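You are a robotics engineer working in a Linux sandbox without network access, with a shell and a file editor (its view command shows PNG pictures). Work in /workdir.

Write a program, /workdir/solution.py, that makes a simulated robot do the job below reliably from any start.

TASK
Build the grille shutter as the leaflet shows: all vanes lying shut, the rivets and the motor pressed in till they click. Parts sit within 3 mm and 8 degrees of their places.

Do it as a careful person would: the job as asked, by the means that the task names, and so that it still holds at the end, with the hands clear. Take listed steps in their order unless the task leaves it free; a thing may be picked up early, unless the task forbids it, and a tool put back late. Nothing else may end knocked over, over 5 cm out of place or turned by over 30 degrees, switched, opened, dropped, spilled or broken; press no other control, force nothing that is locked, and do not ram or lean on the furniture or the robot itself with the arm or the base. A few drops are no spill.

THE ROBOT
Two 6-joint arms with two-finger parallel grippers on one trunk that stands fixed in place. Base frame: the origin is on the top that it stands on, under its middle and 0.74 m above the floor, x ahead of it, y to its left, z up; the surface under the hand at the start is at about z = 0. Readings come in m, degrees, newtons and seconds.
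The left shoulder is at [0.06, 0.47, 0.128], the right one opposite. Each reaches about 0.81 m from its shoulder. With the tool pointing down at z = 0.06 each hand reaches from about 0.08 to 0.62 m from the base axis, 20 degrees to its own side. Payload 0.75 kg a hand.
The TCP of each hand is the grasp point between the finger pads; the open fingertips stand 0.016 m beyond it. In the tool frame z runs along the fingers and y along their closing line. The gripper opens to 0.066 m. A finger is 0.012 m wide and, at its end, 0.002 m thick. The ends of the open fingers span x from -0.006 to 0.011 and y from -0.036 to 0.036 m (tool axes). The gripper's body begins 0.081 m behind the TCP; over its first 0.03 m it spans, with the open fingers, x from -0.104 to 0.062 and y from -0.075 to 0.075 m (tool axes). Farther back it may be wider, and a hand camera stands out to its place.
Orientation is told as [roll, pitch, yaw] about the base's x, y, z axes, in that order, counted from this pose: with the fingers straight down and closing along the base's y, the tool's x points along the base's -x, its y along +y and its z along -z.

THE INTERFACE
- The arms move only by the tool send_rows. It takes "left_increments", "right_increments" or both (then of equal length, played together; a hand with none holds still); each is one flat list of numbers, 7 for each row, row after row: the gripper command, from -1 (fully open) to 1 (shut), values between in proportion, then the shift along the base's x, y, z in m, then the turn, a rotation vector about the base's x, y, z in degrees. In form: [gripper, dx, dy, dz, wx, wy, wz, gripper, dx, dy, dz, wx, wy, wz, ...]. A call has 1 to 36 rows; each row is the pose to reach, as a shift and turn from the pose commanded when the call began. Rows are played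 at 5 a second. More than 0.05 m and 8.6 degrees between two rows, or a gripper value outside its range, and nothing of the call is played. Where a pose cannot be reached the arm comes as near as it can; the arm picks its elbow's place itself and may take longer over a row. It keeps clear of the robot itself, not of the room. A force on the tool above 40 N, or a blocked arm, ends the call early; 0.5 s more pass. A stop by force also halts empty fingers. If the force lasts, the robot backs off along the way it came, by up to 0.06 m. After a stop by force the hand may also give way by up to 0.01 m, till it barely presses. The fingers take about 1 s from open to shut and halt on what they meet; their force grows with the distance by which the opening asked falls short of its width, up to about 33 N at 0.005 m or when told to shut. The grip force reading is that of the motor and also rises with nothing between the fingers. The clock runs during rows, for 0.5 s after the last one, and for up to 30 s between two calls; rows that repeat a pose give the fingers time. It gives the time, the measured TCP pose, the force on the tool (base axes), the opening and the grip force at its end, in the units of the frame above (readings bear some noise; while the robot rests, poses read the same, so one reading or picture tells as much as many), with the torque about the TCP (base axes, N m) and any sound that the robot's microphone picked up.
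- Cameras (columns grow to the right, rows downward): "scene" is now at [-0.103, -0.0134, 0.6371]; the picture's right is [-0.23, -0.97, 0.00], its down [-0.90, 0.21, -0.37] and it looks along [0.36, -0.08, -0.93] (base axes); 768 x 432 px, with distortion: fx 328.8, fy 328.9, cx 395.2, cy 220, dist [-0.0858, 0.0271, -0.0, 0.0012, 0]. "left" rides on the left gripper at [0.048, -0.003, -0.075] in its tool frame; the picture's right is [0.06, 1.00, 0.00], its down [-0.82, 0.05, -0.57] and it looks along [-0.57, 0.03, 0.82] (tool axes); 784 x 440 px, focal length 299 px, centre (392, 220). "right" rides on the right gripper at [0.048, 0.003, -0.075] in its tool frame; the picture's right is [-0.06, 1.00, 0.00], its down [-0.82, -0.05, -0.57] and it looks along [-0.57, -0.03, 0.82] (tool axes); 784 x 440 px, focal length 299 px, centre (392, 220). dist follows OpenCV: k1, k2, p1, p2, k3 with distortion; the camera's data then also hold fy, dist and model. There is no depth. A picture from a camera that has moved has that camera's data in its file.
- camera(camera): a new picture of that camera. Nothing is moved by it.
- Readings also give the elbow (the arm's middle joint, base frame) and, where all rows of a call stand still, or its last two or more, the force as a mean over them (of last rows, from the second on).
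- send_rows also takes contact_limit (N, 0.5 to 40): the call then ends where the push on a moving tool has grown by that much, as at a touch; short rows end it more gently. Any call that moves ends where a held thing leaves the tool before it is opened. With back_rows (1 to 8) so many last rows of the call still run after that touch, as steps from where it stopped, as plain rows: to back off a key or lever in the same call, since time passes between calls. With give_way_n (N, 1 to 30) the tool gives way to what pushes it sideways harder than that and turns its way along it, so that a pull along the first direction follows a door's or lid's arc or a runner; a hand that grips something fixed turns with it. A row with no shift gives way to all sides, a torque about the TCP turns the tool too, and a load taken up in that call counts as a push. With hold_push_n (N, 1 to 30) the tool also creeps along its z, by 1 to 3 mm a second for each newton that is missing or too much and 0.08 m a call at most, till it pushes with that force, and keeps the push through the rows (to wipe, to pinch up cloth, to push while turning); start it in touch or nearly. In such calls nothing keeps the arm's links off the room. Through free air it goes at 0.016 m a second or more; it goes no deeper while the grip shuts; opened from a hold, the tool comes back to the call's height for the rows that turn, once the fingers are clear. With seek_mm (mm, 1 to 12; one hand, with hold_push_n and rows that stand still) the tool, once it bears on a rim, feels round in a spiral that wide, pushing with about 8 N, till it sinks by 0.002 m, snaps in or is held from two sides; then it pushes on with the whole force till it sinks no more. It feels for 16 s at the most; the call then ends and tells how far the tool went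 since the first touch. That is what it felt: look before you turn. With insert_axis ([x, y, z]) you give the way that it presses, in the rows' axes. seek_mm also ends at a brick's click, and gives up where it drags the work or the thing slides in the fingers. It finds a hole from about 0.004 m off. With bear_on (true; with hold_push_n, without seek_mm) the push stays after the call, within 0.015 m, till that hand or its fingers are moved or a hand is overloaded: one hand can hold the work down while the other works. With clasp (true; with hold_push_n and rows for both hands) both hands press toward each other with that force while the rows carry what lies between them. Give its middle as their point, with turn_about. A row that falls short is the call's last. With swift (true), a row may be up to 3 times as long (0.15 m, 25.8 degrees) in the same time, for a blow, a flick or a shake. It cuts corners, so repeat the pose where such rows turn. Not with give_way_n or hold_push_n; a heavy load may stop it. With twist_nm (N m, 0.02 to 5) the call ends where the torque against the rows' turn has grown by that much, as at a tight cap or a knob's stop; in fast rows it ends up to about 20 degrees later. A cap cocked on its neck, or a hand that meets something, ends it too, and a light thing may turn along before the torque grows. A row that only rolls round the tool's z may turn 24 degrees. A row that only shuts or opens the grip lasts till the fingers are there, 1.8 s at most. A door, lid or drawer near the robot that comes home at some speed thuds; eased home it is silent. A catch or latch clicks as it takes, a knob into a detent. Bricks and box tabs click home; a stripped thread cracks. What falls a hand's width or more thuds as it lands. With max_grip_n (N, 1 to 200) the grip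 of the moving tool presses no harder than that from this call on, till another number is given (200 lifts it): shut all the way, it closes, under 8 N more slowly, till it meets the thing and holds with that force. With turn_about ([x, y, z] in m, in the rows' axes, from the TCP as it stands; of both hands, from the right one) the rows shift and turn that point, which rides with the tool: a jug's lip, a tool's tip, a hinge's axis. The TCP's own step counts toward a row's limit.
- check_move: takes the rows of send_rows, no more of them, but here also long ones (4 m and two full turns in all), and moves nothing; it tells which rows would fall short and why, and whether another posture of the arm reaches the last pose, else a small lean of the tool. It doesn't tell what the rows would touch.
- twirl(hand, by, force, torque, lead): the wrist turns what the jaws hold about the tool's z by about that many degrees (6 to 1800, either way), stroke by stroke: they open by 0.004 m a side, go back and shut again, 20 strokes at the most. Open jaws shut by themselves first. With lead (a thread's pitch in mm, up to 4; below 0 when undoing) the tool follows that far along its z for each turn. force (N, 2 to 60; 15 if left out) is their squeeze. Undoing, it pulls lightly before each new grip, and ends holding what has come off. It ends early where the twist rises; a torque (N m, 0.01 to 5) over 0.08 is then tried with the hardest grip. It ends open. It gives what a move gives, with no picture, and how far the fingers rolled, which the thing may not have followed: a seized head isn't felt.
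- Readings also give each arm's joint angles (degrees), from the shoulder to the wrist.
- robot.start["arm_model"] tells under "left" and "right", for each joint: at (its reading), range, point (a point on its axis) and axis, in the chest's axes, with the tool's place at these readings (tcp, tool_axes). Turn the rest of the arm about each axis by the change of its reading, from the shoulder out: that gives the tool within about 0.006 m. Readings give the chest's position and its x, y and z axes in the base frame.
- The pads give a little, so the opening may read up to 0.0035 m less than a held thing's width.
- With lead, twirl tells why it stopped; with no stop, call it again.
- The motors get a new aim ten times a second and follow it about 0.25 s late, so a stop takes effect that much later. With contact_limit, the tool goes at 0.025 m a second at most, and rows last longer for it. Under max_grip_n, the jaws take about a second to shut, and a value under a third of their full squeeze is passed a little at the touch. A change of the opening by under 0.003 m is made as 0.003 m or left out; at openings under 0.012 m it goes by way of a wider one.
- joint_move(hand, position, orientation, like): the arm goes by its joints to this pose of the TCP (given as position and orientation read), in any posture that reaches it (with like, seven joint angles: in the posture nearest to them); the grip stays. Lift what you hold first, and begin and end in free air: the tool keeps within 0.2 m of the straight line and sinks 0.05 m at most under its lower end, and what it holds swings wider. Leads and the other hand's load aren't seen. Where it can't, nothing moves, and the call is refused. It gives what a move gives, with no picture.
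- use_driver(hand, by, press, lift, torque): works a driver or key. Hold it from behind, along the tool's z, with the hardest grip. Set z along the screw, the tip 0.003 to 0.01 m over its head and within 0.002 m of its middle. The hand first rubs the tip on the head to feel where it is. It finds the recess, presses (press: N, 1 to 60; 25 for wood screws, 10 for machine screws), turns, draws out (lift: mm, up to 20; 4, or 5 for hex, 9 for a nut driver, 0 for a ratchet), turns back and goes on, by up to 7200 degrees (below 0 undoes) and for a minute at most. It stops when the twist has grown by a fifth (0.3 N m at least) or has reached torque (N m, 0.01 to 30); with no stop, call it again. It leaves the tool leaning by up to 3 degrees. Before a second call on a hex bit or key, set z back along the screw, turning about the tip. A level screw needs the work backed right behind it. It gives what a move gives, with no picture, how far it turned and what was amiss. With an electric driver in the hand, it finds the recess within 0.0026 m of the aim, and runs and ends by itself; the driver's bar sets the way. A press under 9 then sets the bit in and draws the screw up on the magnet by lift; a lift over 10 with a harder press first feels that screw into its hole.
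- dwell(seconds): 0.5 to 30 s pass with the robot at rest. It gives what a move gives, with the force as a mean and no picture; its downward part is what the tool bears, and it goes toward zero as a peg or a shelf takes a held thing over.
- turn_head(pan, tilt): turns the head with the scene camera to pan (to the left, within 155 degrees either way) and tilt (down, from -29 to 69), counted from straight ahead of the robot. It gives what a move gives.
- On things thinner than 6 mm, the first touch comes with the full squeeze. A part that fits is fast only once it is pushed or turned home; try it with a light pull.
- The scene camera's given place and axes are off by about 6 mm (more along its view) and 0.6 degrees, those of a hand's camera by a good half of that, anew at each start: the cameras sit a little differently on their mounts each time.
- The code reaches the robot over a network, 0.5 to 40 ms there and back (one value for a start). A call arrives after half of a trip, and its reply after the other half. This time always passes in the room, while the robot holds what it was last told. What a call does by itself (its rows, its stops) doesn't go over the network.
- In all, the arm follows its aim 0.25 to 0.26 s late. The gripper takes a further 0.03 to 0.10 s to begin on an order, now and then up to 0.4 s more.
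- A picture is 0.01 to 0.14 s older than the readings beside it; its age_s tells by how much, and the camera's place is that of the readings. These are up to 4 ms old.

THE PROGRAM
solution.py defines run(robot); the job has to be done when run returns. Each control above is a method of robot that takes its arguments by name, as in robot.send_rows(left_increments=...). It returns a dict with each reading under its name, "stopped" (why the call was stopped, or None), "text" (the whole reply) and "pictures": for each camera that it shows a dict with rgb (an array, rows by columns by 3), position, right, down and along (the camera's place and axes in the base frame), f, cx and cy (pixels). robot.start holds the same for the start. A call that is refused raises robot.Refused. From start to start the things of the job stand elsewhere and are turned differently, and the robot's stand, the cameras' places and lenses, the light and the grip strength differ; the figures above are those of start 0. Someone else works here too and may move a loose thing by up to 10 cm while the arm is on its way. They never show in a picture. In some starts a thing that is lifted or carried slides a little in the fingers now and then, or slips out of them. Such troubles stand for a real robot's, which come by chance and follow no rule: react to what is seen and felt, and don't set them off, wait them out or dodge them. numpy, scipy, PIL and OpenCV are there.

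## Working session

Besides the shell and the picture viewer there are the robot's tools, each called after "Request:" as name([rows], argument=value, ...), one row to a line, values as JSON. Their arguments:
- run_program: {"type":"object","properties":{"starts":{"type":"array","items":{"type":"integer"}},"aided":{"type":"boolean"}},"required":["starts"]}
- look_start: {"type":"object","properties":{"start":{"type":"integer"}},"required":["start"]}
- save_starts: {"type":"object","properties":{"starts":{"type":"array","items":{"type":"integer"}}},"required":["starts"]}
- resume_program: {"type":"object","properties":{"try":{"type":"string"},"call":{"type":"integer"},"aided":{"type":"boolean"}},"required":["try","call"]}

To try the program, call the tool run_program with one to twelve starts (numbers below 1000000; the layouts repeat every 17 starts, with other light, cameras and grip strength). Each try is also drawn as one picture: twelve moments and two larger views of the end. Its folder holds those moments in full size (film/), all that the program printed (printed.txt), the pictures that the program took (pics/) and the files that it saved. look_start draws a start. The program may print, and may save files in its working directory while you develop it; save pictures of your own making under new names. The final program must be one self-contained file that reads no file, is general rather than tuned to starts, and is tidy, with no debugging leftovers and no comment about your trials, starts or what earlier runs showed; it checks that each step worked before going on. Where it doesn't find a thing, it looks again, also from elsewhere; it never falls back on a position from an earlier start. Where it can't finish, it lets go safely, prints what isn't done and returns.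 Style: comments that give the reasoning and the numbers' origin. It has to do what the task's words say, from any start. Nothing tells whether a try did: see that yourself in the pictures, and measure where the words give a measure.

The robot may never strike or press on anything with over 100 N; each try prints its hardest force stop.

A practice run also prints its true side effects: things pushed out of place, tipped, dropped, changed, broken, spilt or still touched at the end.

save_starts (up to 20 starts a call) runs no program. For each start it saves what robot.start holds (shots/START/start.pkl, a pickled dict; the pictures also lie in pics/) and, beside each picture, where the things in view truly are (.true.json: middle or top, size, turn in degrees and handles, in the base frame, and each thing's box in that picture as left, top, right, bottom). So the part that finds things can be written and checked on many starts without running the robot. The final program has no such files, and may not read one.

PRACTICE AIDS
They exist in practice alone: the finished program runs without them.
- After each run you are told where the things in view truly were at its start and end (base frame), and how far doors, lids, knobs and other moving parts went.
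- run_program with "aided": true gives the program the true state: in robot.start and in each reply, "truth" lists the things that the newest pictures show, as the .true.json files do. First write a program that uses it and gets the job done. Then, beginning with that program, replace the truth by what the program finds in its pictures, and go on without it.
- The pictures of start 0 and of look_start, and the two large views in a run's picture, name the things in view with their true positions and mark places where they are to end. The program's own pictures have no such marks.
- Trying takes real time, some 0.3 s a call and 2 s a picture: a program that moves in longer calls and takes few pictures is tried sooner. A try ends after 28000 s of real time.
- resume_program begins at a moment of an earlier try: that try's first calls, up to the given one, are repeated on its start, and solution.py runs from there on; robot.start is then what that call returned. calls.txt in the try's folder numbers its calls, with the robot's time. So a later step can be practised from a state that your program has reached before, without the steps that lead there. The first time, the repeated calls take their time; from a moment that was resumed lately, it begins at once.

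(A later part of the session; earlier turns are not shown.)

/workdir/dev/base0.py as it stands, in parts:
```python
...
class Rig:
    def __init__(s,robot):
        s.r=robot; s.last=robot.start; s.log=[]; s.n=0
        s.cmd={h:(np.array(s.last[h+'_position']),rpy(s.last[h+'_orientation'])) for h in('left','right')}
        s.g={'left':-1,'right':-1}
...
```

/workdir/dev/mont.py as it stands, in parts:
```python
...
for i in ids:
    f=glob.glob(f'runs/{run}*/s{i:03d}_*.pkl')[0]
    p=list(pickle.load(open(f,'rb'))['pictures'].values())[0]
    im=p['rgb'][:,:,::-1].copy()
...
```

View /workdir/dev/a.png

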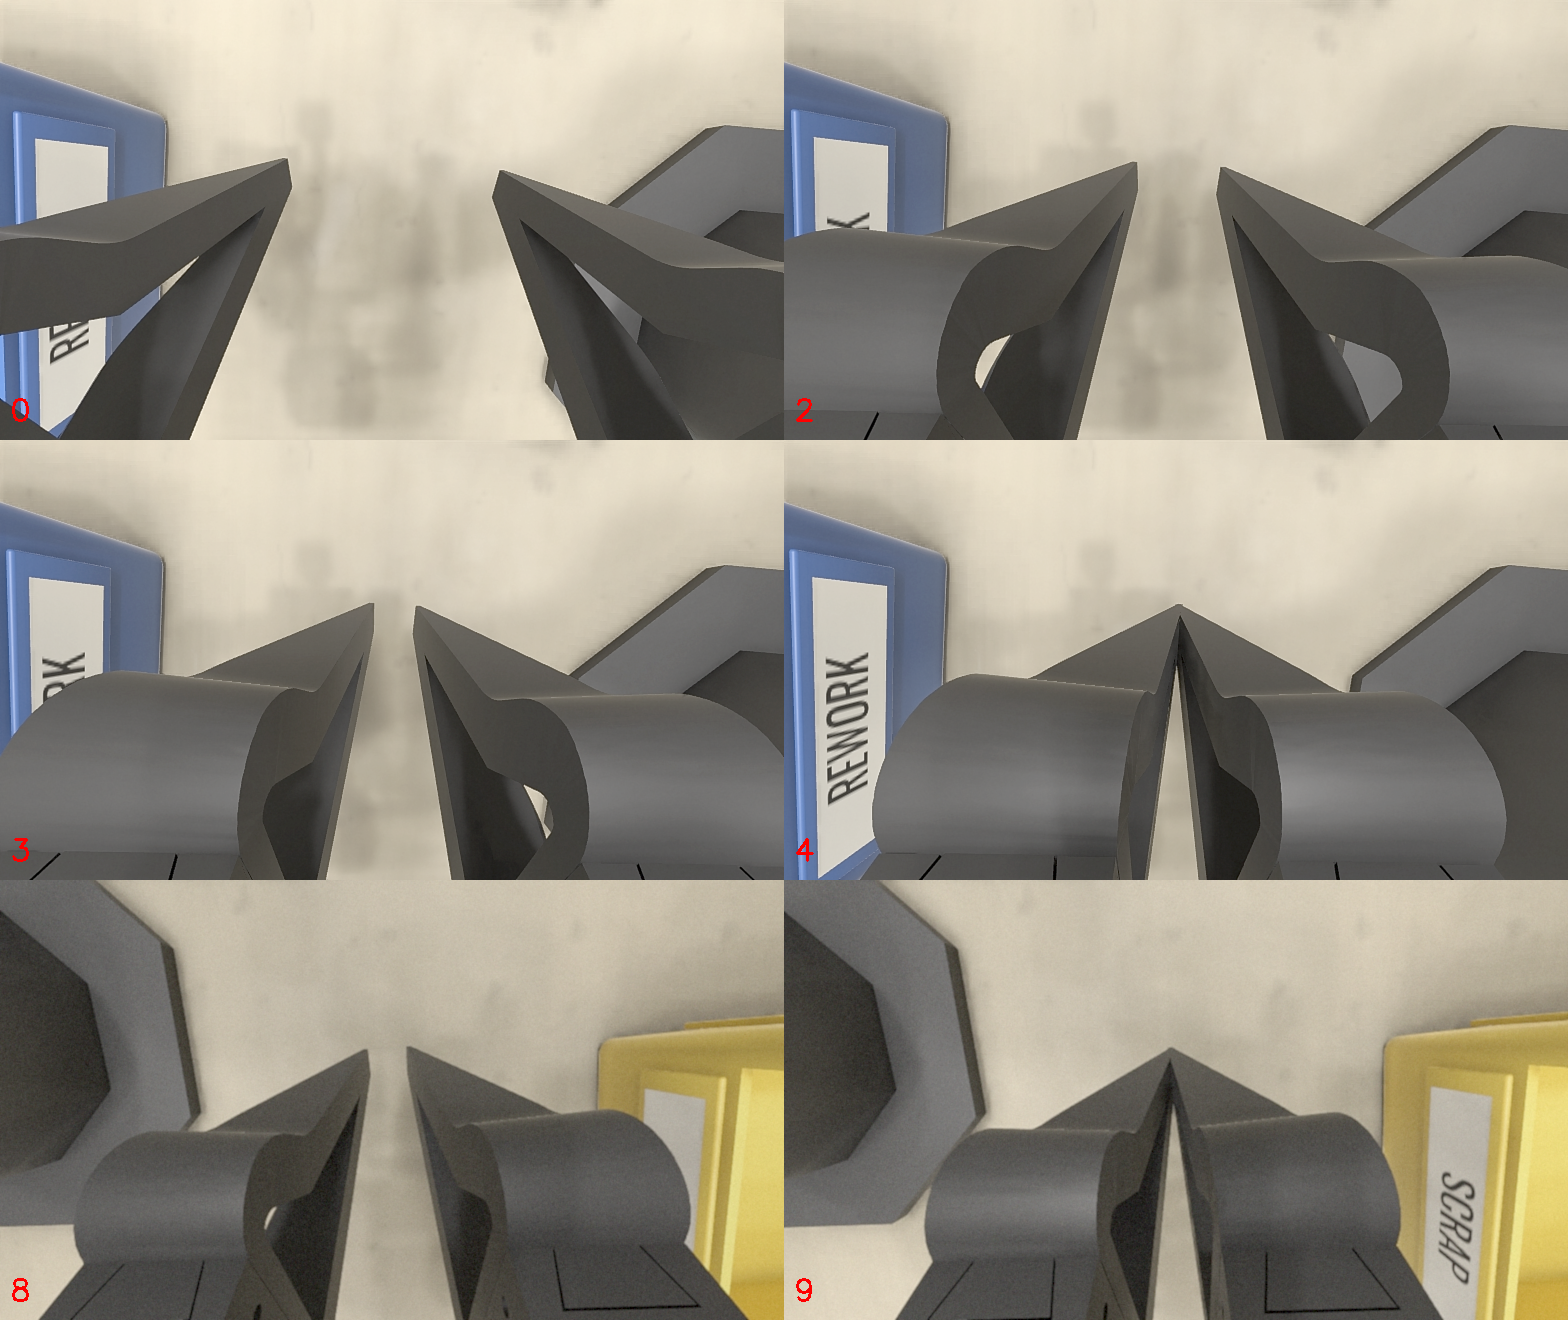

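```bash
cd /workdir; cat > dev/v0.py <<'EOF'
import numpy as np, cv2, pickle, glob
from scipy.spatial.transform import Rotation as Rot
def pose(p=(0,0,0),R=np.eye(3)):
    T=np.eye(4); T[:3,:3]=R; T[:3,3]=p; return T
def rv(w): return cv2.Rodrigues(np.asarray(w,float))[0]
def lg(R): return Rot.from_matrix(R).as_rotvec()
def inv(T): return pose(-T[:3,:3].T@T[:3,3],T[:3,:3].T)
def app(T,P): return P@T[:3,:3].T+T[:3,3]
def flat(x,y,yaw,z=0): return pose((x,y,z),rv((0,0,np.radians(yaw))))
def ex(d): return pose(d[:3],rv(d[3:]))
class Solid:
    def __init__(s,prims,step=0.002):
        s.set(prims)
        F=[];T=[];I=[]
        for i,(lo,hi,ax) in enumerate(zip(s.lo,s.hi,s.ax)):
            if ax<0:
                for a in range(3):
                    b,c=(a+1)%3,(a+2)%3
                    n=max(1,int((hi[a]-lo[a])/step))
                    for u in (0,1):
                        for v in (0,1):
                            f=np.zeros((n,3)); f[:,a]=(np.arange(n)+.5)/n; f[:,b]=u; f[:,c]=v
                            F.append(f);T.append(np.tile(np.eye(3)[a],(n,1)));I+=[i]*n
            else:
                b,c=(ax+1)%3,(ax+2)%3
                n=max(14,int(np.pi*(hi[b]-lo[b])/step*1.5)); th=np.arange(n)*2*np.pi/n
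                for u in (0,1):
                    f=np.zeros((n,3));t=np.zeros((n,3)); f[:,ax]=u; f[:,b]=.5+.5*np.cos(th); f[:,c]=.5+.5*np.sin(th)
                    t[:,b]=-np.sin(th);t[:,c]=np.cos(th); F.append(f);T.append(t);I+=[i]*n
        s.F=np.vstack(F);s.T=np.vstack(T);s.I=np.array(I)
    def set(s,prims):
        A=np.array([p[:6] for p in prims],float).reshape(-1,3,2)/1000
        s.lo=A.min(2);s.hi=A.max(2);s.ax=np.array([p[6] if len(p)>6 else -1 for p in prims])
    def pts(s,F,I): return s.lo[I]+F*(s.hi-s.lo)[I]
    def samples(s,eye):
        F=[s.F];T=[s.T];I=[s.I]
        for i in np.flatnonzero(s.ax>=0):
            a=s.ax[i];b,c=(a+1)%3,(a+2)%3
            e=eye-(s.lo[i]+s.hi[i])/2; r=(s.hi[i,b]-s.lo[i,b])/2; d=np.hypot(e[b],e[c])
            n=int((s.hi[i,a]-s.lo[i,a])/0.0015)
            if d<=r or n<1: continue
            for sg in(-1,1):
                th=np.arctan2(e[c],e[b])+sg*np.arccos(r/d)
                f=np.zeros((n,3)); f[:,a]=(np.arange(n)+.5)/n; f[:,b]=.5+.5*np.cos(th); f[:,c]=.5+.5*np.sin(th)
                F.append(f);T.append(np.tile(np.eye(3)[a],(n,1)));I.append(np.full(n,i))
        return np.vstack(F),np.vstack(T),np.concatenate(I)
    def cast(s,eye,D):
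        D=np.where(abs(D)<1e-9,1e-9,D)
        best=np.full(len(D),np.inf);N=np.zeros((len(D),3));W=np.full(len(D),-1)
        for i,(lo,hi,a) in enumerate(zip(s.lo,s.hi,s.ax)):
            t0=(lo-eye)/D;t1=(hi-eye)/D
            tn=np.minimum(t0,t1);tf=np.maximum(t0,t1)
            if a>=0:
                m=np.arange(3)!=a; e=(eye-(lo+hi)/2)[m]; r=(hi-lo)[m][0]/2; d=D[:,m]
                A=(d*d).sum(1);B=d@e;q=B*B-A*(e@e-r*r); sq=np.sqrt(np.maximum(q,0))
                tn[:,m]=np.where(q>0,(-B-sq)/A,np.inf)[:,None]; tf[:,m]=((-B+sq)/A)[:,None]
            k=tn.argmax(1);t=tn.max(1); j=np.flatnonzero((t<tf.min(1))&(t>0)&(t<best))
            n=-np.sign(D[j])*np.eye(3)[k[j]]
            if a>=0:
                rad=(eye+t[j,None]*D[j]-(lo+hi)/2)*m/r
                n=np.where((k[j]!=a)[:,None],rad,n)
            best[j]=t[j];N[j]=n;W[j]=i
        return best,N,W
class Pic:
    def __init__(s,p,mask=None):
        s.rgb=p['rgb'];s.f=p['f'];s.c=np.array([p['cx'],p['cy']])-0.5
        R=Rot.from_matrix(np.c_[p['right'],p['down'],p['along']]).as_matrix()
        s.T0=pose(p['position'],R); s.T=s.T0.copy()
        s.img=cv2.GaussianBlur(s.rgb.astype(np.float32),(0,0),0.6)
        s.mask=np.ones(s.rgb.shape[:2],np.uint8)
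        cv2.fillPoly(s.mask,[np.array(a) for a in ([[0,215],[295,148],[305,190],[205,440],[0,440]],[[784,205],[480,145],[475,190],[545,440],[784,440]])],0)
    def proj(s,C): return s.f*C[...,:2]/C[...,2:]+s.c
    def ray(s,U): return np.c_[(U-s.c)/s.f,np.ones(len(U))]
def load(run,i):
    f=glob.glob(f'runs/{run}*/s{i:03d}_*.pkl')[0]
    return Pic(list(pickle.load(open(f,'rb'))['pictures'].values())[0])
def edges(pic,S,M,gap=1.6):
    Mi=inv(M);eye=Mi[:3,3]
    F,T,I=S.samples(eye);P=S.pts(F,I);C=app(M,P);U=pic.proj(C)
    h,w=pic.mask.shape
    ok=(C[:,2]>.02)&(U[:,0]>3)&(U[:,0]<w-4)&(U[:,1]>3)&(U[:,1]<h-4)
    ok[ok]=pic.mask[U[ok,1].astype(int),U[ok,0].astype(int)]>0
    ok[ok]=S.cast(eye,P[ok]-eye)[0]>0.998
    F,T,I,P,C,U=[a[ok] for a in(F,T,I,P,C,U)]
    t=pic.proj(C+1e-4*T@M[:3,:3].T)-U; t/=np.linalg.norm(t,axis=1)[:,None]+1e-12; n=np.c_[-t[:,1],t[:,0]]
    h=[S.cast(eye,pic.ray(U+k*n)@Mi[:3,:3].T) for k in(-gap,-.1,.1,gap)]
    def same(a,b,c=0.9): return ((a[2]<0)&(b[2]<0))|((a[1]*b[1]).sum(1)>c)|((a[2]==b[2])&(S.ax[a[2]]>=0)&((a[1]*b[1]).sum(1)>.2))
    ok=same(h[0],h[1])&same(h[2],h[3])&(~same(h[1],h[2])|(np.isin(I,getattr(S,'paint',[]))&(h[1][2]!=h[2][2])))
    sil=(h[2][2]<0).astype(int)-(h[1][2]<0)
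    return [a[ok] for a in(F,I,U,n,sil)]
def search(pic,U,n,R,pol=None):
    k=np.arange(-R-1.5,R+1.6,0.5); t=np.c_[n[:,1],-n[:,0]]
    pr=0
    for o in(-1,0,1):
        X=(U[:,None]+k[None,:,None]*n[:,None]+o*t[:,None]).astype(np.float32)
        pr=pr+cv2.remap(pic.img,X[...,0],X[...,1],cv2.INTER_CUBIC,borderMode=cv2.BORDER_REPLICATE)/3
    d=pr[:,2:]-pr[:,:-2]; k=k[1:-1]
    g=np.linalg.norm(d,axis=2)/1.73
    if pol is not None: g=np.where(pol[:,None]!=0,d.mean(2)*pol[:,None],g)
    pk=(g[:,1:-1]>=g[:,2:])&(g[:,1:-1]>g[:,:-2])
    sc=np.where(pk,np.sqrt(np.maximum(g[:,1:-1],0)),0)*np.exp(-.5*(k[1:-1]/R)**2)
    j=sc.argmax(1)+1;r=np.arange(len(U))
    a,b,c=g[r,j-1],g[r,j],g[r,j+1]
    off=k[j]+0.25*(c-a)/np.maximum(2*b-a-c,1e-6)
    return np.clip(off,-R-1,R+1),np.where(sc.max(1)>0,b,0)
def jac(pic,M,P,n):
    C=app(M,P); a=pic.f*np.c_[n,-(n*C[:,:2]).sum(1)/C[:,2]]/C[:,2:]; a=a@M[:3,:3]
    return np.c_[a,np.cross(P,a)]
def fit(pic,S,M,Rs=(10,8,6,4,3,2,2),dark=1):
    for R in Rs:
        F,I,U,n,sil=edges(pic,S,M)
        off,st=search(pic,U,n,R,sil*dark); J=jac(pic,M,S.pts(F,I),n)
        w0=np.clip((st-2)/15,0,1)*np.where((sil!=0)|(R<4),1,.1); d=np.zeros(6)
        for it in range(6):
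            w=w0/(1+((off-J@d)/(R/(1+it*1.2)))**2)
            d=np.linalg.solve(J.T@(J*w[:,None])+np.diag([1e4]*3+[1e2]*3),J.T@(w*off))
        M=M@ex(d)
    r=(off-J@d)[w0>.5]
    return M,np.median(abs(r)),len(r)
def coarse(pic,S,M,dark=1,span=44):
    g=cv2.GaussianBlur(np.sqrt(pic.img[...,2] if dark==1 else pic.img.mean(2)),(0,0),2.5); gy,gx=np.gradient(g); m=np.hypot(gx,gy)+.15; gx/=m;gy/=m; gx*=pic.mask; gy*=pic.mask
    F,I,U,n,sil=edges(pic,S,M); k=sil!=0; P=S.pts(F,I)[k];n=(n*sil[:,None])[k]*(dark or 1); c=P.mean(0)
    d=np.mgrid[-span:span+1:2,-span:span+1:2].reshape(2,-1).T; best=(-1e9,)
    for a in np.radians([-6,-4,-2,0,2,4,6]):
      for sc in (.92,.96,1,1.04,1.08):
        M2=M@pose(c)@pose(R=rv((0,0,a)))@pose(-c); M2[:3,3]+=app(M2,c)*(sc-1)
        X=np.rint(pic.proj(app(M2,P))).astype(int)[None]+d[:,None]
        x=np.clip(X[...,0],0,g.shape[1]-1);y=np.clip(X[...,1],0,g.shape[0]-1)
        v=gx[y,x]*n[:,0]+gy[y,x]*n[:,1]
        s=(v if dark else abs(v)).sum(1); j=s.argmax()
        if s[j]>best[0]: best=(s[j],M2,d[j])
    _,M2,d=best; C=app(M2,c); r=pic.ray((pic.proj(C)+d)[None])[0]
    w=np.cross(C/np.linalg.norm(C),r/np.linalg.norm(r))
    return pose(R=rv(w))@M2
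def draw(pic,items,z=2,box=None):
    im=cv2.resize((255*(pic.rgb[...,::-1]/255.)**.6).astype(np.uint8),None,fx=z,fy=z,interpolation=cv2.INTER_CUBIC)
    for S,M in items:
        for u in edges(pic,S,M,.2)[2]: cv2.circle(im,tuple(np.rint(((u+.5)*z-.5)*8).astype(int)),6,(0,0,255),-1,cv2.LINE_AA,3)
    if box: im=im[box[1]*z:box[3]*z,box[0]*z:box[2]*z]
    return im
def bundle(pics,Ms,make,par,free,dark=1,rounds=(4,3,2,2,1.5),paint=[],intr=False):
    for R in rounds:
        S=Solid(make(**par),0.0015); S.paint=paint; nf=len(free); N=nf+3+6*len(pics); Js=[];os=[];ws=[]
        Sd=[]
        for k in free:
            s2=Solid.__new__(Solid); s2.set(make(**{**par,k:par[k]+.01})); Sd.append(s2)
        for v,(pic,M) in enumerate(zip(pics,Ms)):
            F,I,U,n,sil=edges(pic,S,M); off,st=search(pic,U,n,R,sil*dark); P=S.pts(F,I)
            j=jac(pic,M,P,n); J=np.zeros((len(U),N)); J[:,nf+3+6*v:nf+9+6*v]=j
            for a,s2 in enumerate(Sd): J[:,a]=(j[:,:3]*(s2.pts(F,I)-P)).sum(1)/.01
            J[:,nf]=sil
            x=(U-pic.c)/pic.f
            if intr: J[:,nf+1]=(x*n).sum(1); J[:,nf+2]=pic.f*(x*n).sum(1)*(x*x).sum(1)
            Js.append(J);os.append(off);ws.append(np.clip((st-2)/10,0,1))
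        J=np.vstack(Js);off=np.concatenate(os);w0=np.concatenate(ws);d=np.zeros(N)
        for it in range(8):
            w=w0/(1+((off-J@d)/max(.25,R/(1+it*1.2)))**2)
            H=J.T@(J*w[:,None])+np.diag([.3]*nf+[1,1e-3,1]+[1]*(N-nf-3)); d=np.linalg.solve(H,J.T@(w*off))
        for a,k in enumerate(free): par[k]+=d[a]
        Ms=[M@ex(d[nf+3+6*v:nf+9+6*v]) for v,M in enumerate(Ms)]
    sd=.25*np.sqrt(np.diag(np.linalg.inv(H)))
    print(' '.join(f'{k}={par[k]:.2f}({sd[a]:.2f})' for a,k in enumerate(free)),'| bias,df,k1',d[nf:nf+3].round(4),'med',np.median(abs(off-J@d)[w0>.5]).round(3))
    return Ms,par
EOF
cat > dev/g_frame.py <<'EOF'
import sys; sys.path.insert(0,'dev')
from v0 import *
def make(W,Wi,H,e0,e1,n0,pitch,nw,nz,l0,l1,ly,lz0,lz1,px,pp,pr,ph,hw,t0,t1,ty,tz,tw,tf,py):
    P=[(-105,-e0,-Wi,Wi,0,H),(e1,105,-Wi,Wi,0,H)]
    for s in(-1,1):
        P.append((-105,105,s*Wi,s*W,0,nz))
        xs=[-105]+[n0+pitch*k+d*nw/2 for k in range(4) for d in(-1,1)]+[105]
        for k in range(5):
            a,b=xs[2*k],xs[2*k+1]
            if k==2:
                P+=[(a,px-hw,s*Wi,s*W,nz,H),(px+hw,b,s*Wi,s*W,nz,H),(px-hw,px+hw,s*Wi,s*(py-hw),nz,H),(px-hw,px+hw,s*(py+hw),s*W,nz,H)]
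            else: P.append((a,b,s*Wi,s*W,nz,H))
        for k in range(4): P.append((n0+pitch*k+l0,n0+pitch*k+l1,s*ly,s*Wi,lz0,lz1))
        for d in(-1,1): P.append((px+d*pp-pr,px+d*pp+pr,s*py-pr,s*py+pr,H,ph,2))
    P+=[(t0,t1,W,ty,0,tf),(t0,t0+tw,W,ty,tf,tz),(t1-tw,t1,W,ty,tf,tz),(t0+tw,t1-tw,ty-tw,ty,tf,tz)]
    return P
par=dict(W=71,Wi=55,H=22,e0=91,e1=91,n0=-82,pitch=44,nw=9,nz=13,l0=18,l1=30,ly=47,lz0=0,lz1=12,px=-16,pp=44,pr=2.5,ph=28,hw=3.5,t0=-105,t1=-59,ty=109,tz=10,tw=2,tf=3,py=63)
if __name__=='__main__':
    T=flat(0.198,-0.048,-98)@pose((0,-.019,0))
    ids=[0,1,2,3,4,5,6,7,8,9,10,28,29,30,31]
    pics=[load('004',i) for i in ids]; S=Solid(make(**par)); Ms=[]
    for i,p in zip(ids,pics):
        M,r,n=fit(p,S,coarse(p,S,inv(p.T)@T)); Ms.append(M)
    Ms,par=bundle(pics,Ms,make,par,list(par),rounds=(7,6,5,4,3,2,2,1.5),intr=True)
    for i,p,M in zip(ids,pics,Ms):
        E=T@inv(M); print(i,((E[:3,3]-p.T[:3,3])*1e3).round(1),np.degrees(lg(E[:3,:3]@p.T[:3,:3].T)).round(2))
    S=Solid(make(**par)); pickle.dump((Ms,par),open('dev/frame.pkl','wb'))
    cv2.imwrite('dev/a.png',np.vstack([draw(pics[6],[(S,Ms[6])],3,(50,0,530,170)),draw(pics[7],[(S,Ms[7])],3,(0,0,480,220)),draw(pics[9],[(S,Ms[9])],3,(280,0,760,200))]))
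EOF
time python dev/g_frame.py
```

```text
W=71.54(0.01) Wi=55.13(0.01) H=19.93(0.01) e0=91.31(0.01) e1=91.29(0.01) n0=-82.84(0.01) pitch=45.00(0.01) nw=8.64(0.02) nz=9.91(0.02) l0=22.67(0.01) l1=36.57(0.01) ly=46.16(0.01) lz0=-0.07(0.02) lz1=10.07(0.02) px=-15.35(0.01) pp=44.96(0.01) pr=2.86(0.01) ph=25.96(0.03) hw=3.92(0.01) t0=-109.17(0.01) t1=-56.65(0.02) ty=111.55(0.02) tz=10.56(0.02) tw=0.03(0.01) tf=1.91(0.02) py=63.38(0.01) | bias,df,k1 [-0.0271 -0.5058 -0.002 ] med 0.185
0 [2.2 1.8 3.8] [1.14 0.27 0.96]
1 [4.2 2.9 3.6] [1.17 0.67 0.72]
2 [5.1 0.8 2.2] [2.17 1.15 0.84]
3 [4.6 1.6 0.9] [1.05 0.44 1.23]
4 [5.1 3.6 0.6] [0.51 0.08 1.32]
5 [1.8 3.6 1.9] [1.16 0.47 0.73]
6 [2.9 3.  3.6] [1.34 0.77 0.21]
7 [5.4 2.7 3.6] [1.56 0.8  0.26]
8 [3.1 7.6 0.1] [1.08 1.24 0.31]
9 [ 1.3  7.8 -0. ] [1.31 0.9  0.39]
10 [4.8 7.7 4.4] [1.3  0.63 0.9 ]
28 [ 2.6 -2.   6.1] [-1.12  0.41 -1.44]
29 [-0.  -1.3  2.7] [-0.85  1.68 -0.5 ]
30 [6.2 1.9 2.8] [-0.95  0.63 -1.25]
31 [4.4 1.8 3.4] [-1.15  0.47 -1.11]
real	0m20.201s
user	0m21.192s
sys	0m0.459s
```

View /workdir/dev/a.png

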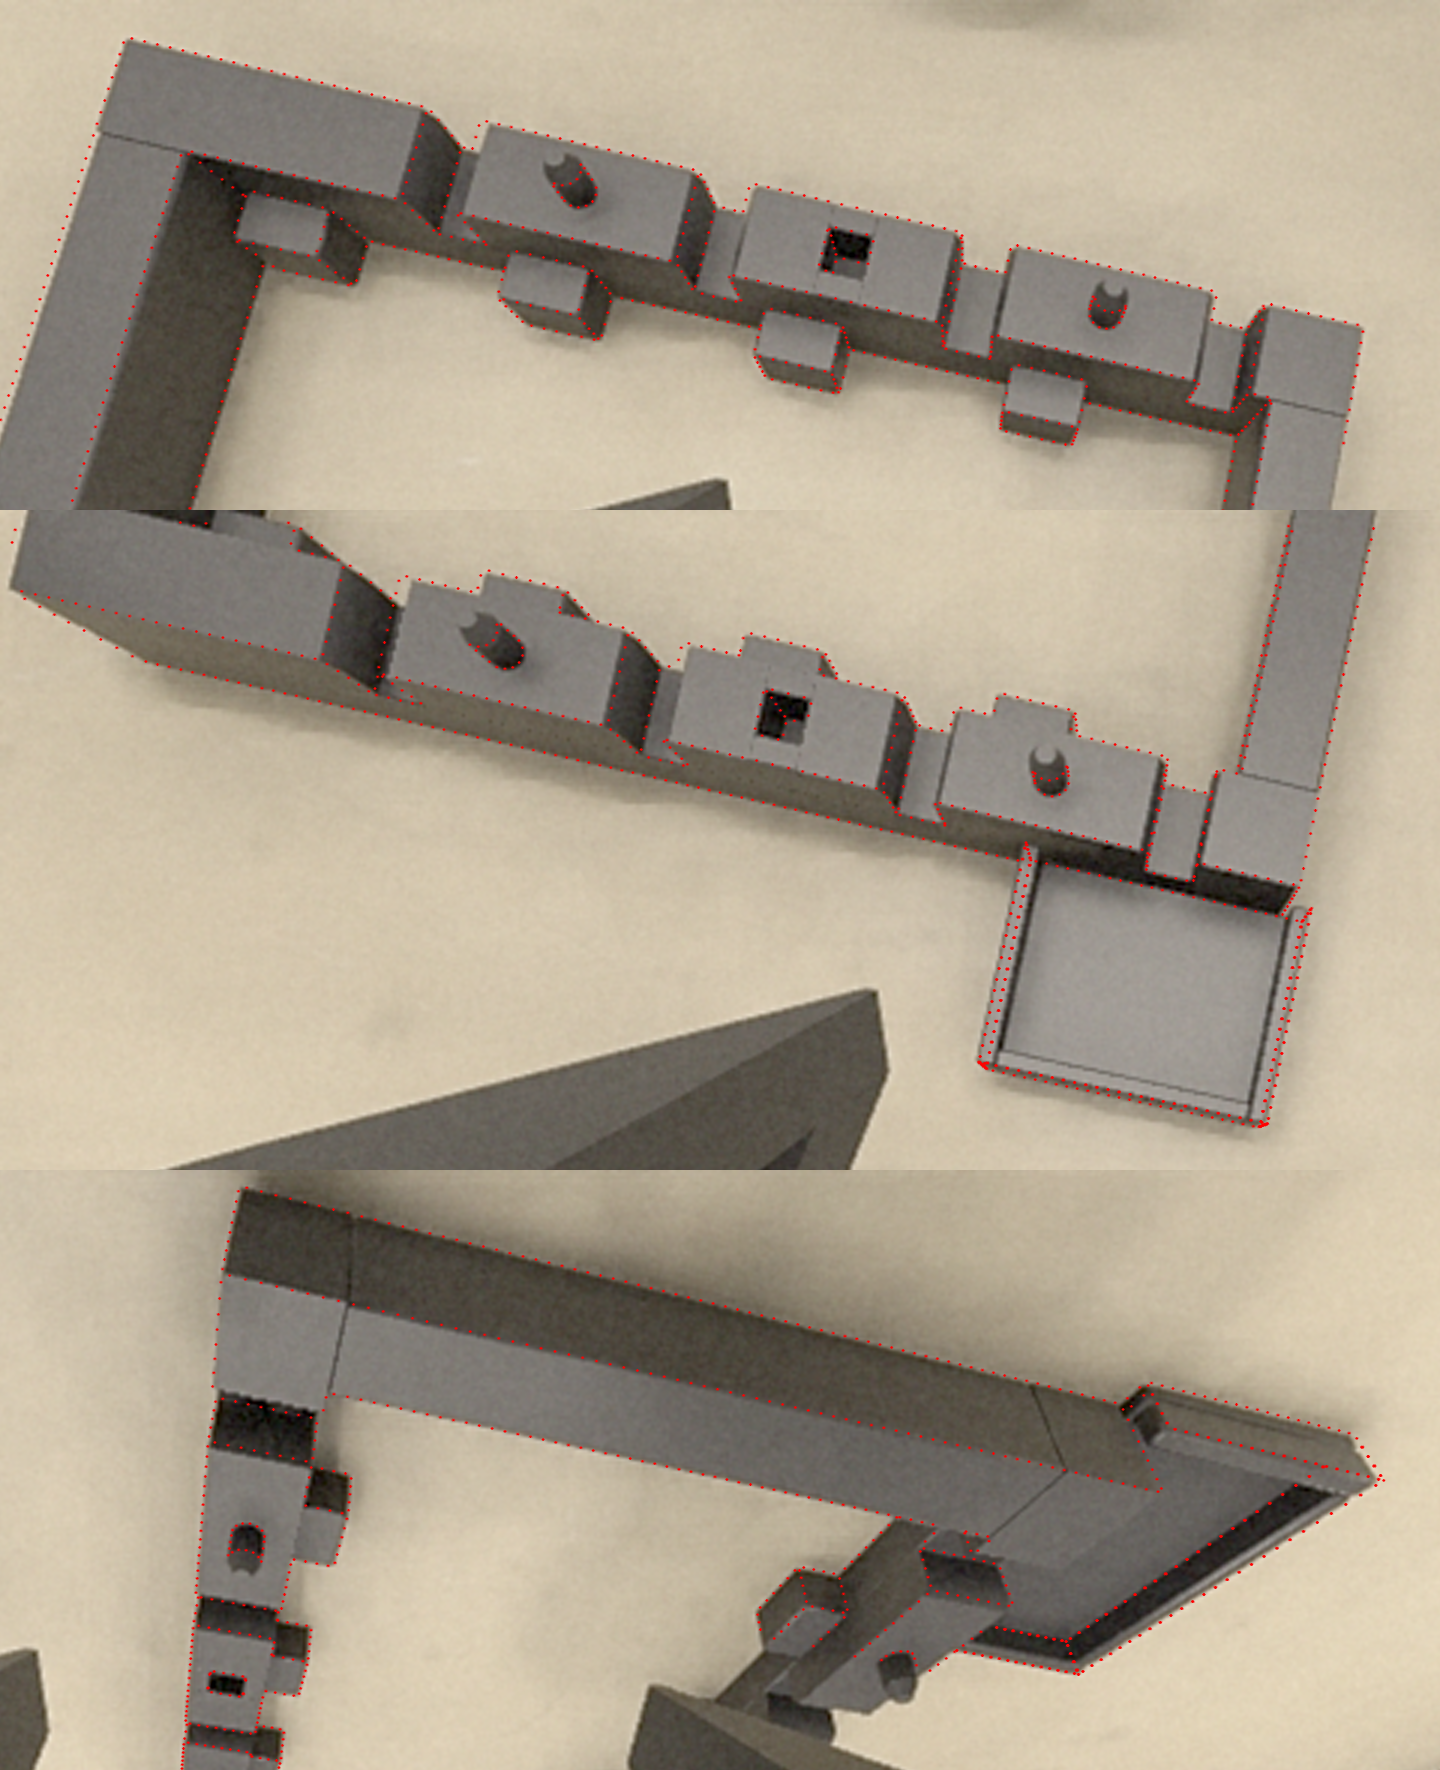

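```bash
cd /workdir; cat > dev/crop.py <<'EOF'
import sys,glob,pickle,cv2,numpy as np
def crop(run,i,x,y,w=130,h=100,z=4,lo=0,hi=255,g=.6):
    f=glob.glob(f'runs/{run}*/s{i:03d}_*.pkl')[0]
    im=list(pickle.load(open(f,'rb'))['pictures'].values())[0]['rgb'][y:y+h,x:x+w,::-1]
    im=(255*np.clip((im-lo*1.)/(hi-lo),0,1)**g).astype(np.uint8)
    return cv2.resize(im,None,fx=z,fy=z,interpolation=cv2.INTER_CUBIC)[::-1,::-1]
if __name__=='__main__':
    r='004'
    a=[crop(r,4,10,0,hi=70),crop(r,4,200,40,hi=70),crop(r,4,330,60,hi=70),crop(r,2,100,20,hi=100),crop(r,2,335,120,hi=100),crop(r,20,330,5),crop(r,22,305,15),crop(r,26,330,20),crop(r,14,20,50,hi=70)]
    cv2.imwrite('dev/a.png',np.vstack([np.hstack(a[i:i+3]) for i in(0,3,6)]))
EOF
python dev/crop.py
```

```text
(no output)
```

View /workdir/dev/a.png

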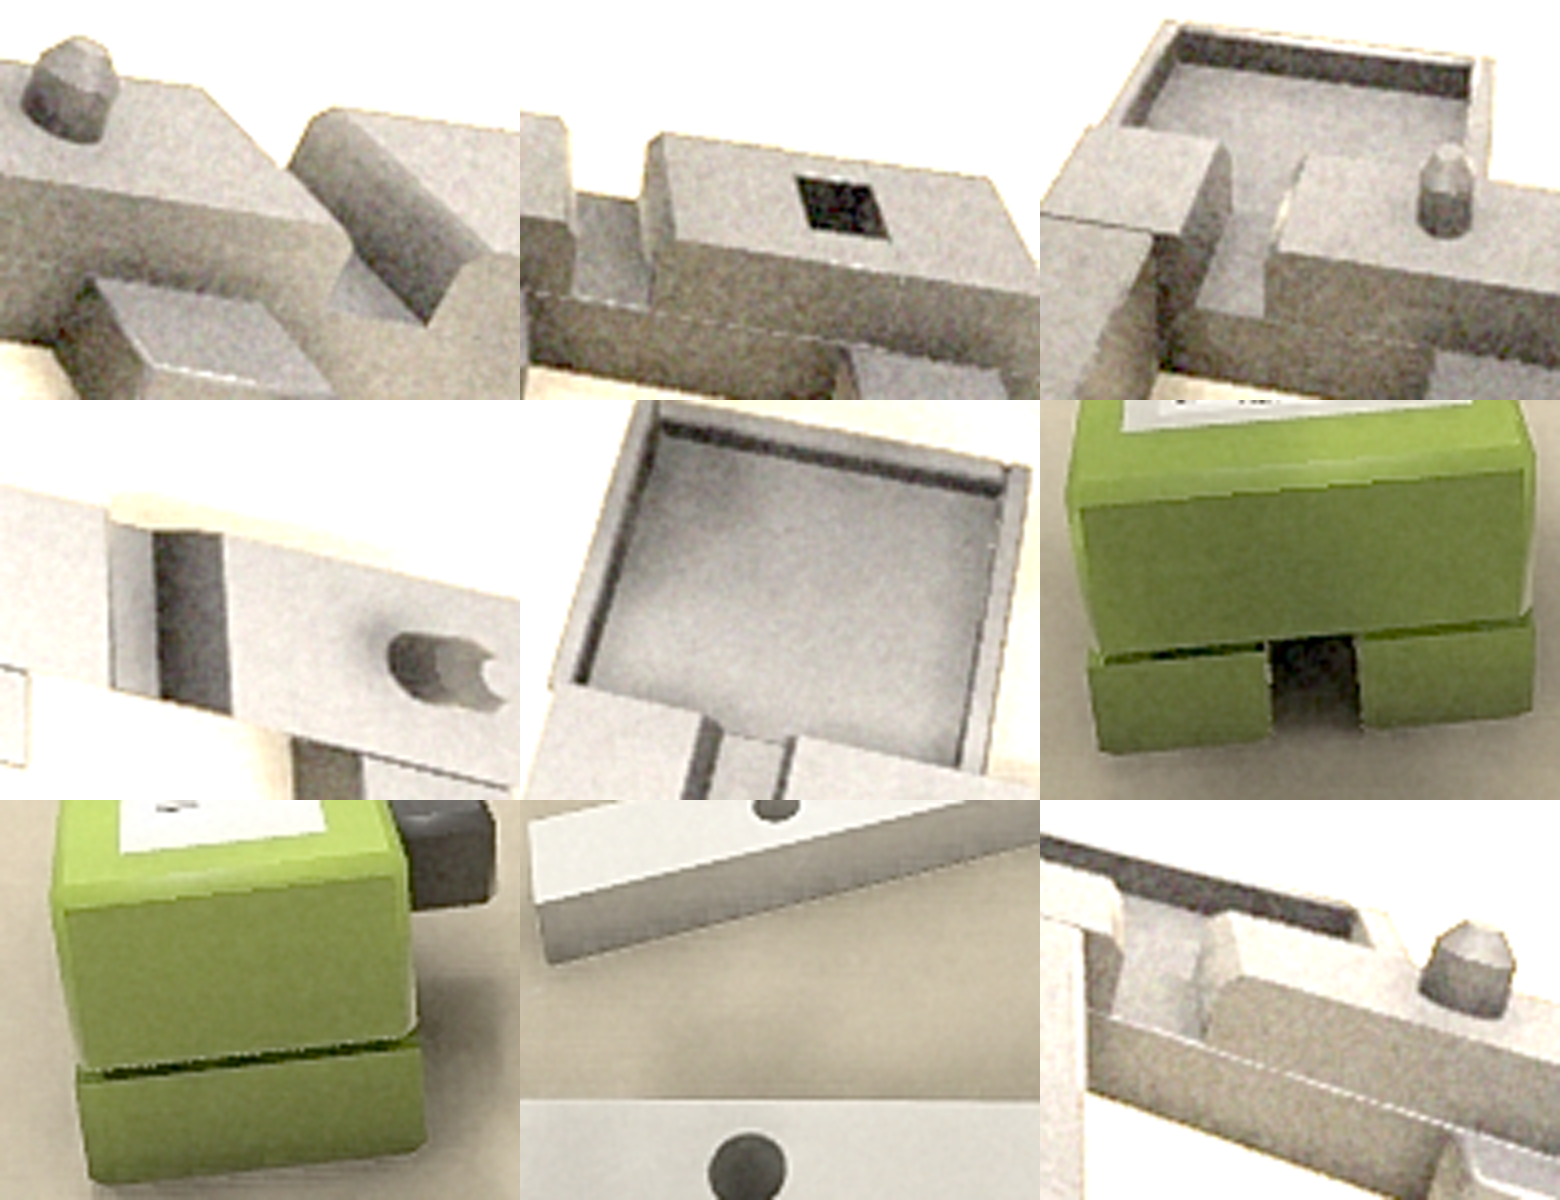

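```bash
cd /workdir; python - <<'EOF'
s=open('dev/v0.py').read()
a=s.index('class Solid');b=s.index('class Pic')
new='''from scipy.spatial import ConvexHull
import itertools
def box(x0,x1,y0,y1,z0,z1): return np.array(list(itertools.product((x0,x1),(y0,y1),(z0,z1))),float)
def lathe(x,y,rings,n=20):
    th=np.arange(n)*2*np.pi/n
    return np.vstack([np.c_[x+r*np.cos(th),y+r*np.sin(th),np.full(n,z)] for z,r in rings])
class Solid:
    def __init__(s,pieces,step=0.002):
        s.set(pieces); s.planes=[]; s.ball=[]; E=[]; base=0
        for i,v in enumerate(pieces):
            v=v/1000; h=ConvexHull(v); eq=h.equations
            s.planes.append(eq[np.unique(eq.round(5)+0.,axis=0,return_index=True)[1]]); c=v.mean(0); s.ball.append((c,np.linalg.norm(v-c,axis=1).max()))
            for f,nb in enumerate(h.neighbors):
                for k,g in enumerate(nb):
                    if g>f and eq[f,:3]@eq[g,:3]<.9999:
                        a,b=np.delete(h.simplices[f],k); n=max(1,round(np.linalg.norm(v[a]-v[b])/step))
                        E+=[(a+base,b+base,(j+.5)/n,i,*eq[f,:3],*eq[g,:3]) for j in range(n)]
            base+=len(v)
        s.E=np.array(E)
    def set(s,pieces): s.V=np.vstack(pieces)/1000
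    def pts(s,F,I=None): return s.V[F[:,0].astype(int)]*(1-F[:,2:3])+s.V[F[:,1].astype(int)]*F[:,2:3]
    def samples(s,eye):
        E=s.E; d=eye-s.pts(E); f1=(d*E[:,4:7]).sum(1)>0; f2=(d*E[:,7:]).sum(1)>0
        E=E[(f1!=f2)|(((E[:,4:7]*E[:,7:]).sum(1)<.8)&f1)]
        T=s.V[E[:,1].astype(int)]-s.V[E[:,0].astype(int)]
        return E[:,:3],T/np.linalg.norm(T,axis=1)[:,None],E[:,3].astype(int)
    def cast(s,eye,D):
        best=np.full(len(D),np.inf);N=np.zeros((len(D),3));W=np.full(len(D),-1); DD=(D*D).sum(1)
        for i,(eq,(c,r)) in enumerate(zip(s.planes,s.ball)):
            e=c-eye; j=np.flatnonzero(e@e-(D@e)**2/DD<r*r)
            if not len(j): continue
            dn=D[j]@eq[:,:3].T; t=-(eq[:,:3]@eye+eq[:,3])/np.where(dn==0,1e-12,dn)
            tn=np.where(dn<0,t,-np.inf); k=tn.argmax(1); tn=tn.max(1)
            ok=(tn<np.where(dn<0,np.inf,t).min(1))&(tn>0)&(tn<best[j]); j=j[ok]
            best[j]=tn[ok];N[j]=eq[k[ok],:3];W[j]=i
        return best,N,W
'''
s=s[:a]+new+s[b:]
s=s.replace("((a[2]==b[2])&(S.ax[a[2]]>=0)&((a[1]*b[1]).sum(1)>.2))","((a[2]==b[2])&(np.array([len(p)>19 for p in S.planes])[a[2]])&((a[1]*b[1]).sum(1)>.2))")
open('dev/v1.py','w').write(s)
EOF
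cat > dev/g_frame.py <<'EOF'
import sys; sys.path.insert(0,'dev')
from v1 import *
def make(W,Wi,H,e0,e1,n0,pitch,nw,nt,cz,nz,l0,l1,ly,lz1,px,pp,pr,ph,pr2,ph2,hw,t0,t1,ty,tz,ti0,ti1,tiy,tf,py):
    L=103
    P=[box(-L,-e0,-Wi,Wi,0,H),box(e1,L,-Wi,Wi,0,H)]
    for s in(-1,1):
        P.append(box(-L,L,s*Wi,s*W,0,nz))
        xs=[-L]+[n0+pitch*k+d*nw/2 for k in range(4) for d in(-1,1)]+[L]
        xt=[-L]+[n0+pitch*k+d*nt/2 for k in range(4) for d in(-1,1)]+[L]
        def blk(a,b,c,d): return np.vstack([box(a,b,s*Wi,s*W,nz,cz),box(c,d,s*Wi,s*W,H,H)[::2]])
        for k in range(5):
            a,b,c,d=xs[2*k],xs[2*k+1],xt[2*k],xt[2*k+1]
            if k==2:
                P+=[blk(a,px-hw,c,px-hw),blk(px+hw,b,px+hw,d),box(px-hw,px+hw,s*Wi,s*(py-hw),nz,H),box(px-hw,px+hw,s*(py+hw),s*W,nz,H)]
            else: P.append(blk(a,b,c,d))
        for k in range(4): P.append(box(n0+pitch*k+l0,n0+pitch*k+l1,s*ly,s*Wi,0,lz1))
        for d in(-1,1): P.append(lathe(px+d*pp,s*py,[(H,pr),(ph,pr),(ph2,pr2)]))
    P+=[box(t0,t1,W,ty,0,tf),box(t0,ti0,W,ty,tf,tz),box(ti1,t1,W,ty,tf,tz),box(ti0,ti1,tiy,ty,tf,tz)]
    return P
par=dict(W=70,Wi=54,H=19.6,e0=89,e1=89,n0=-81,pitch=44,nw=8.4,nt=11.4,cz=17,nz=10,l0=22,l1=36,ly=45,lz1=10,px=-15,pp=44,pr=2.8,ph=25.5,pr2=1.5,ph2=29,hw=3.8,t0=-106.7,t1=-55.3,ty=109.5,tz=9,ti0=-103.7,ti1=-58.3,tiy=106.5,tf=3,py=62)
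if __name__=='__main__':
    ids=[0,1,2,3,4,5,6,7,8,9,10,28,29,30,31]
    pics=[load('004',i) for i in ids]; Ms=pickle.load(open('dev/frame.pkl','rb'))[0]
    for M in Ms: M[:3,3]*=44/45
    Ms,par=bundle(pics,Ms,make,par,list(par),rounds=(3,2,2,1.5,1.5),intr=True)
    pickle.dump((Ms,par),open('dev/frame2.pkl','wb'))
EOF
cat > dev/g_parts.py <<'EOF'
import sys; sys.path.insert(0,'dev')
from v1 import *
out=[]
def do(name,make,par,fixed,T,ids,show,paint=[],z=3):
    print(name); pics=[load('004',i) for i in ids]; S=Solid(make(**par)); S.paint=paint; Ms=[]
    for p in pics:
        M,r,n=fit(p,S,coarse(p,S,inv(p.T)@T,dark=0,span=24),dark=0,Rs=(6,4,3,2,2)); Ms.append(M)
    Ms,par=bundle(pics,Ms,make,par,[k for k in par if k not in fixed],dark=0,paint=paint,rounds=(4,3,3,2,2,1.5))
    print([ (np.linalg.norm(M[:3,3])/np.linalg.norm((inv(p.T)@T)[:3,3])).round(3) for p,M in zip(pics,Ms)])
    S=Solid(make(**par)); S.paint=paint
    for k,b in show: out.append(draw(pics[k],[(S,Ms[k])],2,(b[0],b[1],b[0]+360,b[1]+170)))
def vane(L,rw,rh,bx,bz0,bz1,px,pz,pr,y0,y1):
    return [box(-rw,rw,-L,L,0,rh),box(rw,bx,-L,L,bz0,bz1),lathe(px,pz,[(-y0,pr),(-L,pr)])[:,[0,2,1]],lathe(px,pz,[(L,pr),(y1,pr)])[:,[0,2,1]]]
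vp=dict(L=53,rw=6,rh=18,bx=36,bz0=0,bz1=3,px=0,pz=4,pr=3.6,y0=69,y1=83)
do('drive',vane,dict(vp),['y1'],flat(.232,.151,-62)@pose((-.015,-.007,0)),[11,12,13,14,15],[(0,(210,30)),(3,(210,30))])
do('vane',vane,dict(vp,y1=69),['y1'],flat(.253,.254,-95)@pose((-.015,0,0)),[16,17,18],[])
def bar(L,w,h,hp,r1,r2):
    return [box(-L,L,-w,w,0,h)]+[lathe(x,0,[(h-1,r),(h+.02,r)]) for x,r in((-hp,r1),(0,r2),(hp,r1))]
do('bar',bar,dict(L=80,w=8,h=12,hp=44,r1=3.4,r2=4),['L'],flat(-.001,-.259,-102),[25,26,27],[(0,(240,0)),(2,(240,0))],paint=[1,2,3])
def motor(a,b,h,c,cz,cw,cy,c0,c1,la,lb,sw,sh):
    return [np.vstack([box(-a,a,-b,b,sh,h-cz),box(-a+c,a-c,-b+c,b-c,h,h)[::2]]),box(-cw,cw,b,cy,c0,c1),box(-la,la,-lb,lb,h-1,h+.02),box(-a,-sw,-b,b,0,sh),box(sw,a,-b,b,0,sh),box(-sw,sw,0,b,0,sh)]
do('motor',motor,dict(a=22,b=18,h=36,c=1.5,cz=1.5,cw=9,cy=28,c0=18,c1=30,la=17,lb=11,sw=4.5,sh=14),['a'],flat(.32,-.275,-75)@pose((0,-.005,0)),[19,20,21,22],[(0,(210,30)),(1,(210,0)),(2,(210,30)),(3,(210,0))],paint=[1,2])
def holder(a,b,h,p,r,z1):
    return [box(-a,a,-b,b,0,h)]+[lathe(x,0,[(h,r),(z1,r)]) for x in(-p,p)]
do('holder',holder,dict(a=45,b=22.5,h=26,p=22,r=8,z1=38),['a'],flat(.219,-.306,-112),[23,24,25],[(0,(210,0)),(1,(210,30))],paint=[1,2])
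cv2.imwrite('dev/a.png',np.vstack([np.hstack(out[i:i+2]) for i in range(0,len(out),2)]))
EOF
python dev/g_frame.py & python dev/g_parts.py; wait
```

```text
drive
L=52.84(0.05) rw=6.23(0.04) rh=20.12(0.09) bx=35.78(0.09) bz0=1.53(0.09) bz1=5.98(0.09) px=-0.18(0.07) pz=4.26(0.09) pr=3.57(0.04) y0=69.24(0.10) | bias,df,k1 [-0.4947  0.      0.    ] med 0.101
[np.float64(1.008), np.float64(1.108), np.float64(0.997), np.float64(1.235), np.float64(1.244)]
vane
L=53.06(0.06) rw=6.06(0.03) rh=16.69(0.12) bx=36.09(0.08) bz0=-0.08(0.12) bz1=2.70(0.12) px=0.03(0.03) pz=2.17(0.12) pr=3.51(0.03) y0=69.00(0.11) | bias,df,k1 [0.0178 0.     0.    ] med 0.114
[np.float64(0.975), np.float64(0.968), np.float64(0.993)]
bar
w=8.54(0.10) h=8.17(0.21) hp=45.83(0.14) r1=4.19(0.07) r2=4.28(0.08) | bias,df,k1 [-0.0583  0.      0.    ] med 0.107
[np.float64(1.027), np.float64(1.067), np.float64(0.958)]
motor
b=16.95(0.01) h=34.19(0.04) c=1.40(0.02) cz=1.51(0.03) cw=8.67(0.02) cy=28.16(0.04) c0=17.29(0.08) c1=28.35(0.07) la=17.01(0.02) lb=10.04(0.02) sw=4.32(0.11) sh=12.57(0.07) | bias,df,k1 [-0.2141  0.      0.    ] med 0.253
[np.float64(0.98), np.float64(0.956), np.float64(1.035), np.float64(0.973)]
holder
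b=22.52(0.02) h=25.36(0.07) p=22.03(0.02) r=7.85(0.01) z1=36.26(0.06) | bias,df,k1 [0.0581 0.     0.    ] med 0.09
[np.float64(0.974), np.float64(0.991), np.float64(0.986)]
W=70.15(0.01) Wi=54.02(0.01) H=19.57(0.01) e0=89.55(0.01) e1=89.58(0.01) n0=-81.19(0.01) pitch=44.11(0.00) nw=8.07(0.01) nt=10.61(0.01) cz=17.60(0.05) nz=9.82(0.02) l0=22.27(0.01) l1=35.87(0.01) ly=45.24(0.01) lz1=9.90(0.02) px=-15.03(0.01) pp=44.11(0.01) pr=2.85(0.01) ph=25.62(0.05) pr2=1.49(0.05) ph2=28.45(0.06) hw=3.82(0.01) t0=-107.11(0.01) t1=-55.28(0.02) ty=109.47(0.02) tz=10.17(0.02) ti0=-104.02(0.02) ti1=-58.43(0.02) tiy=106.38(0.02) tf=4.17(0.03) py=62.15(0.01) | bias,df,k1 [-0.0396 -0.844  -0.0017] med 0.158
```

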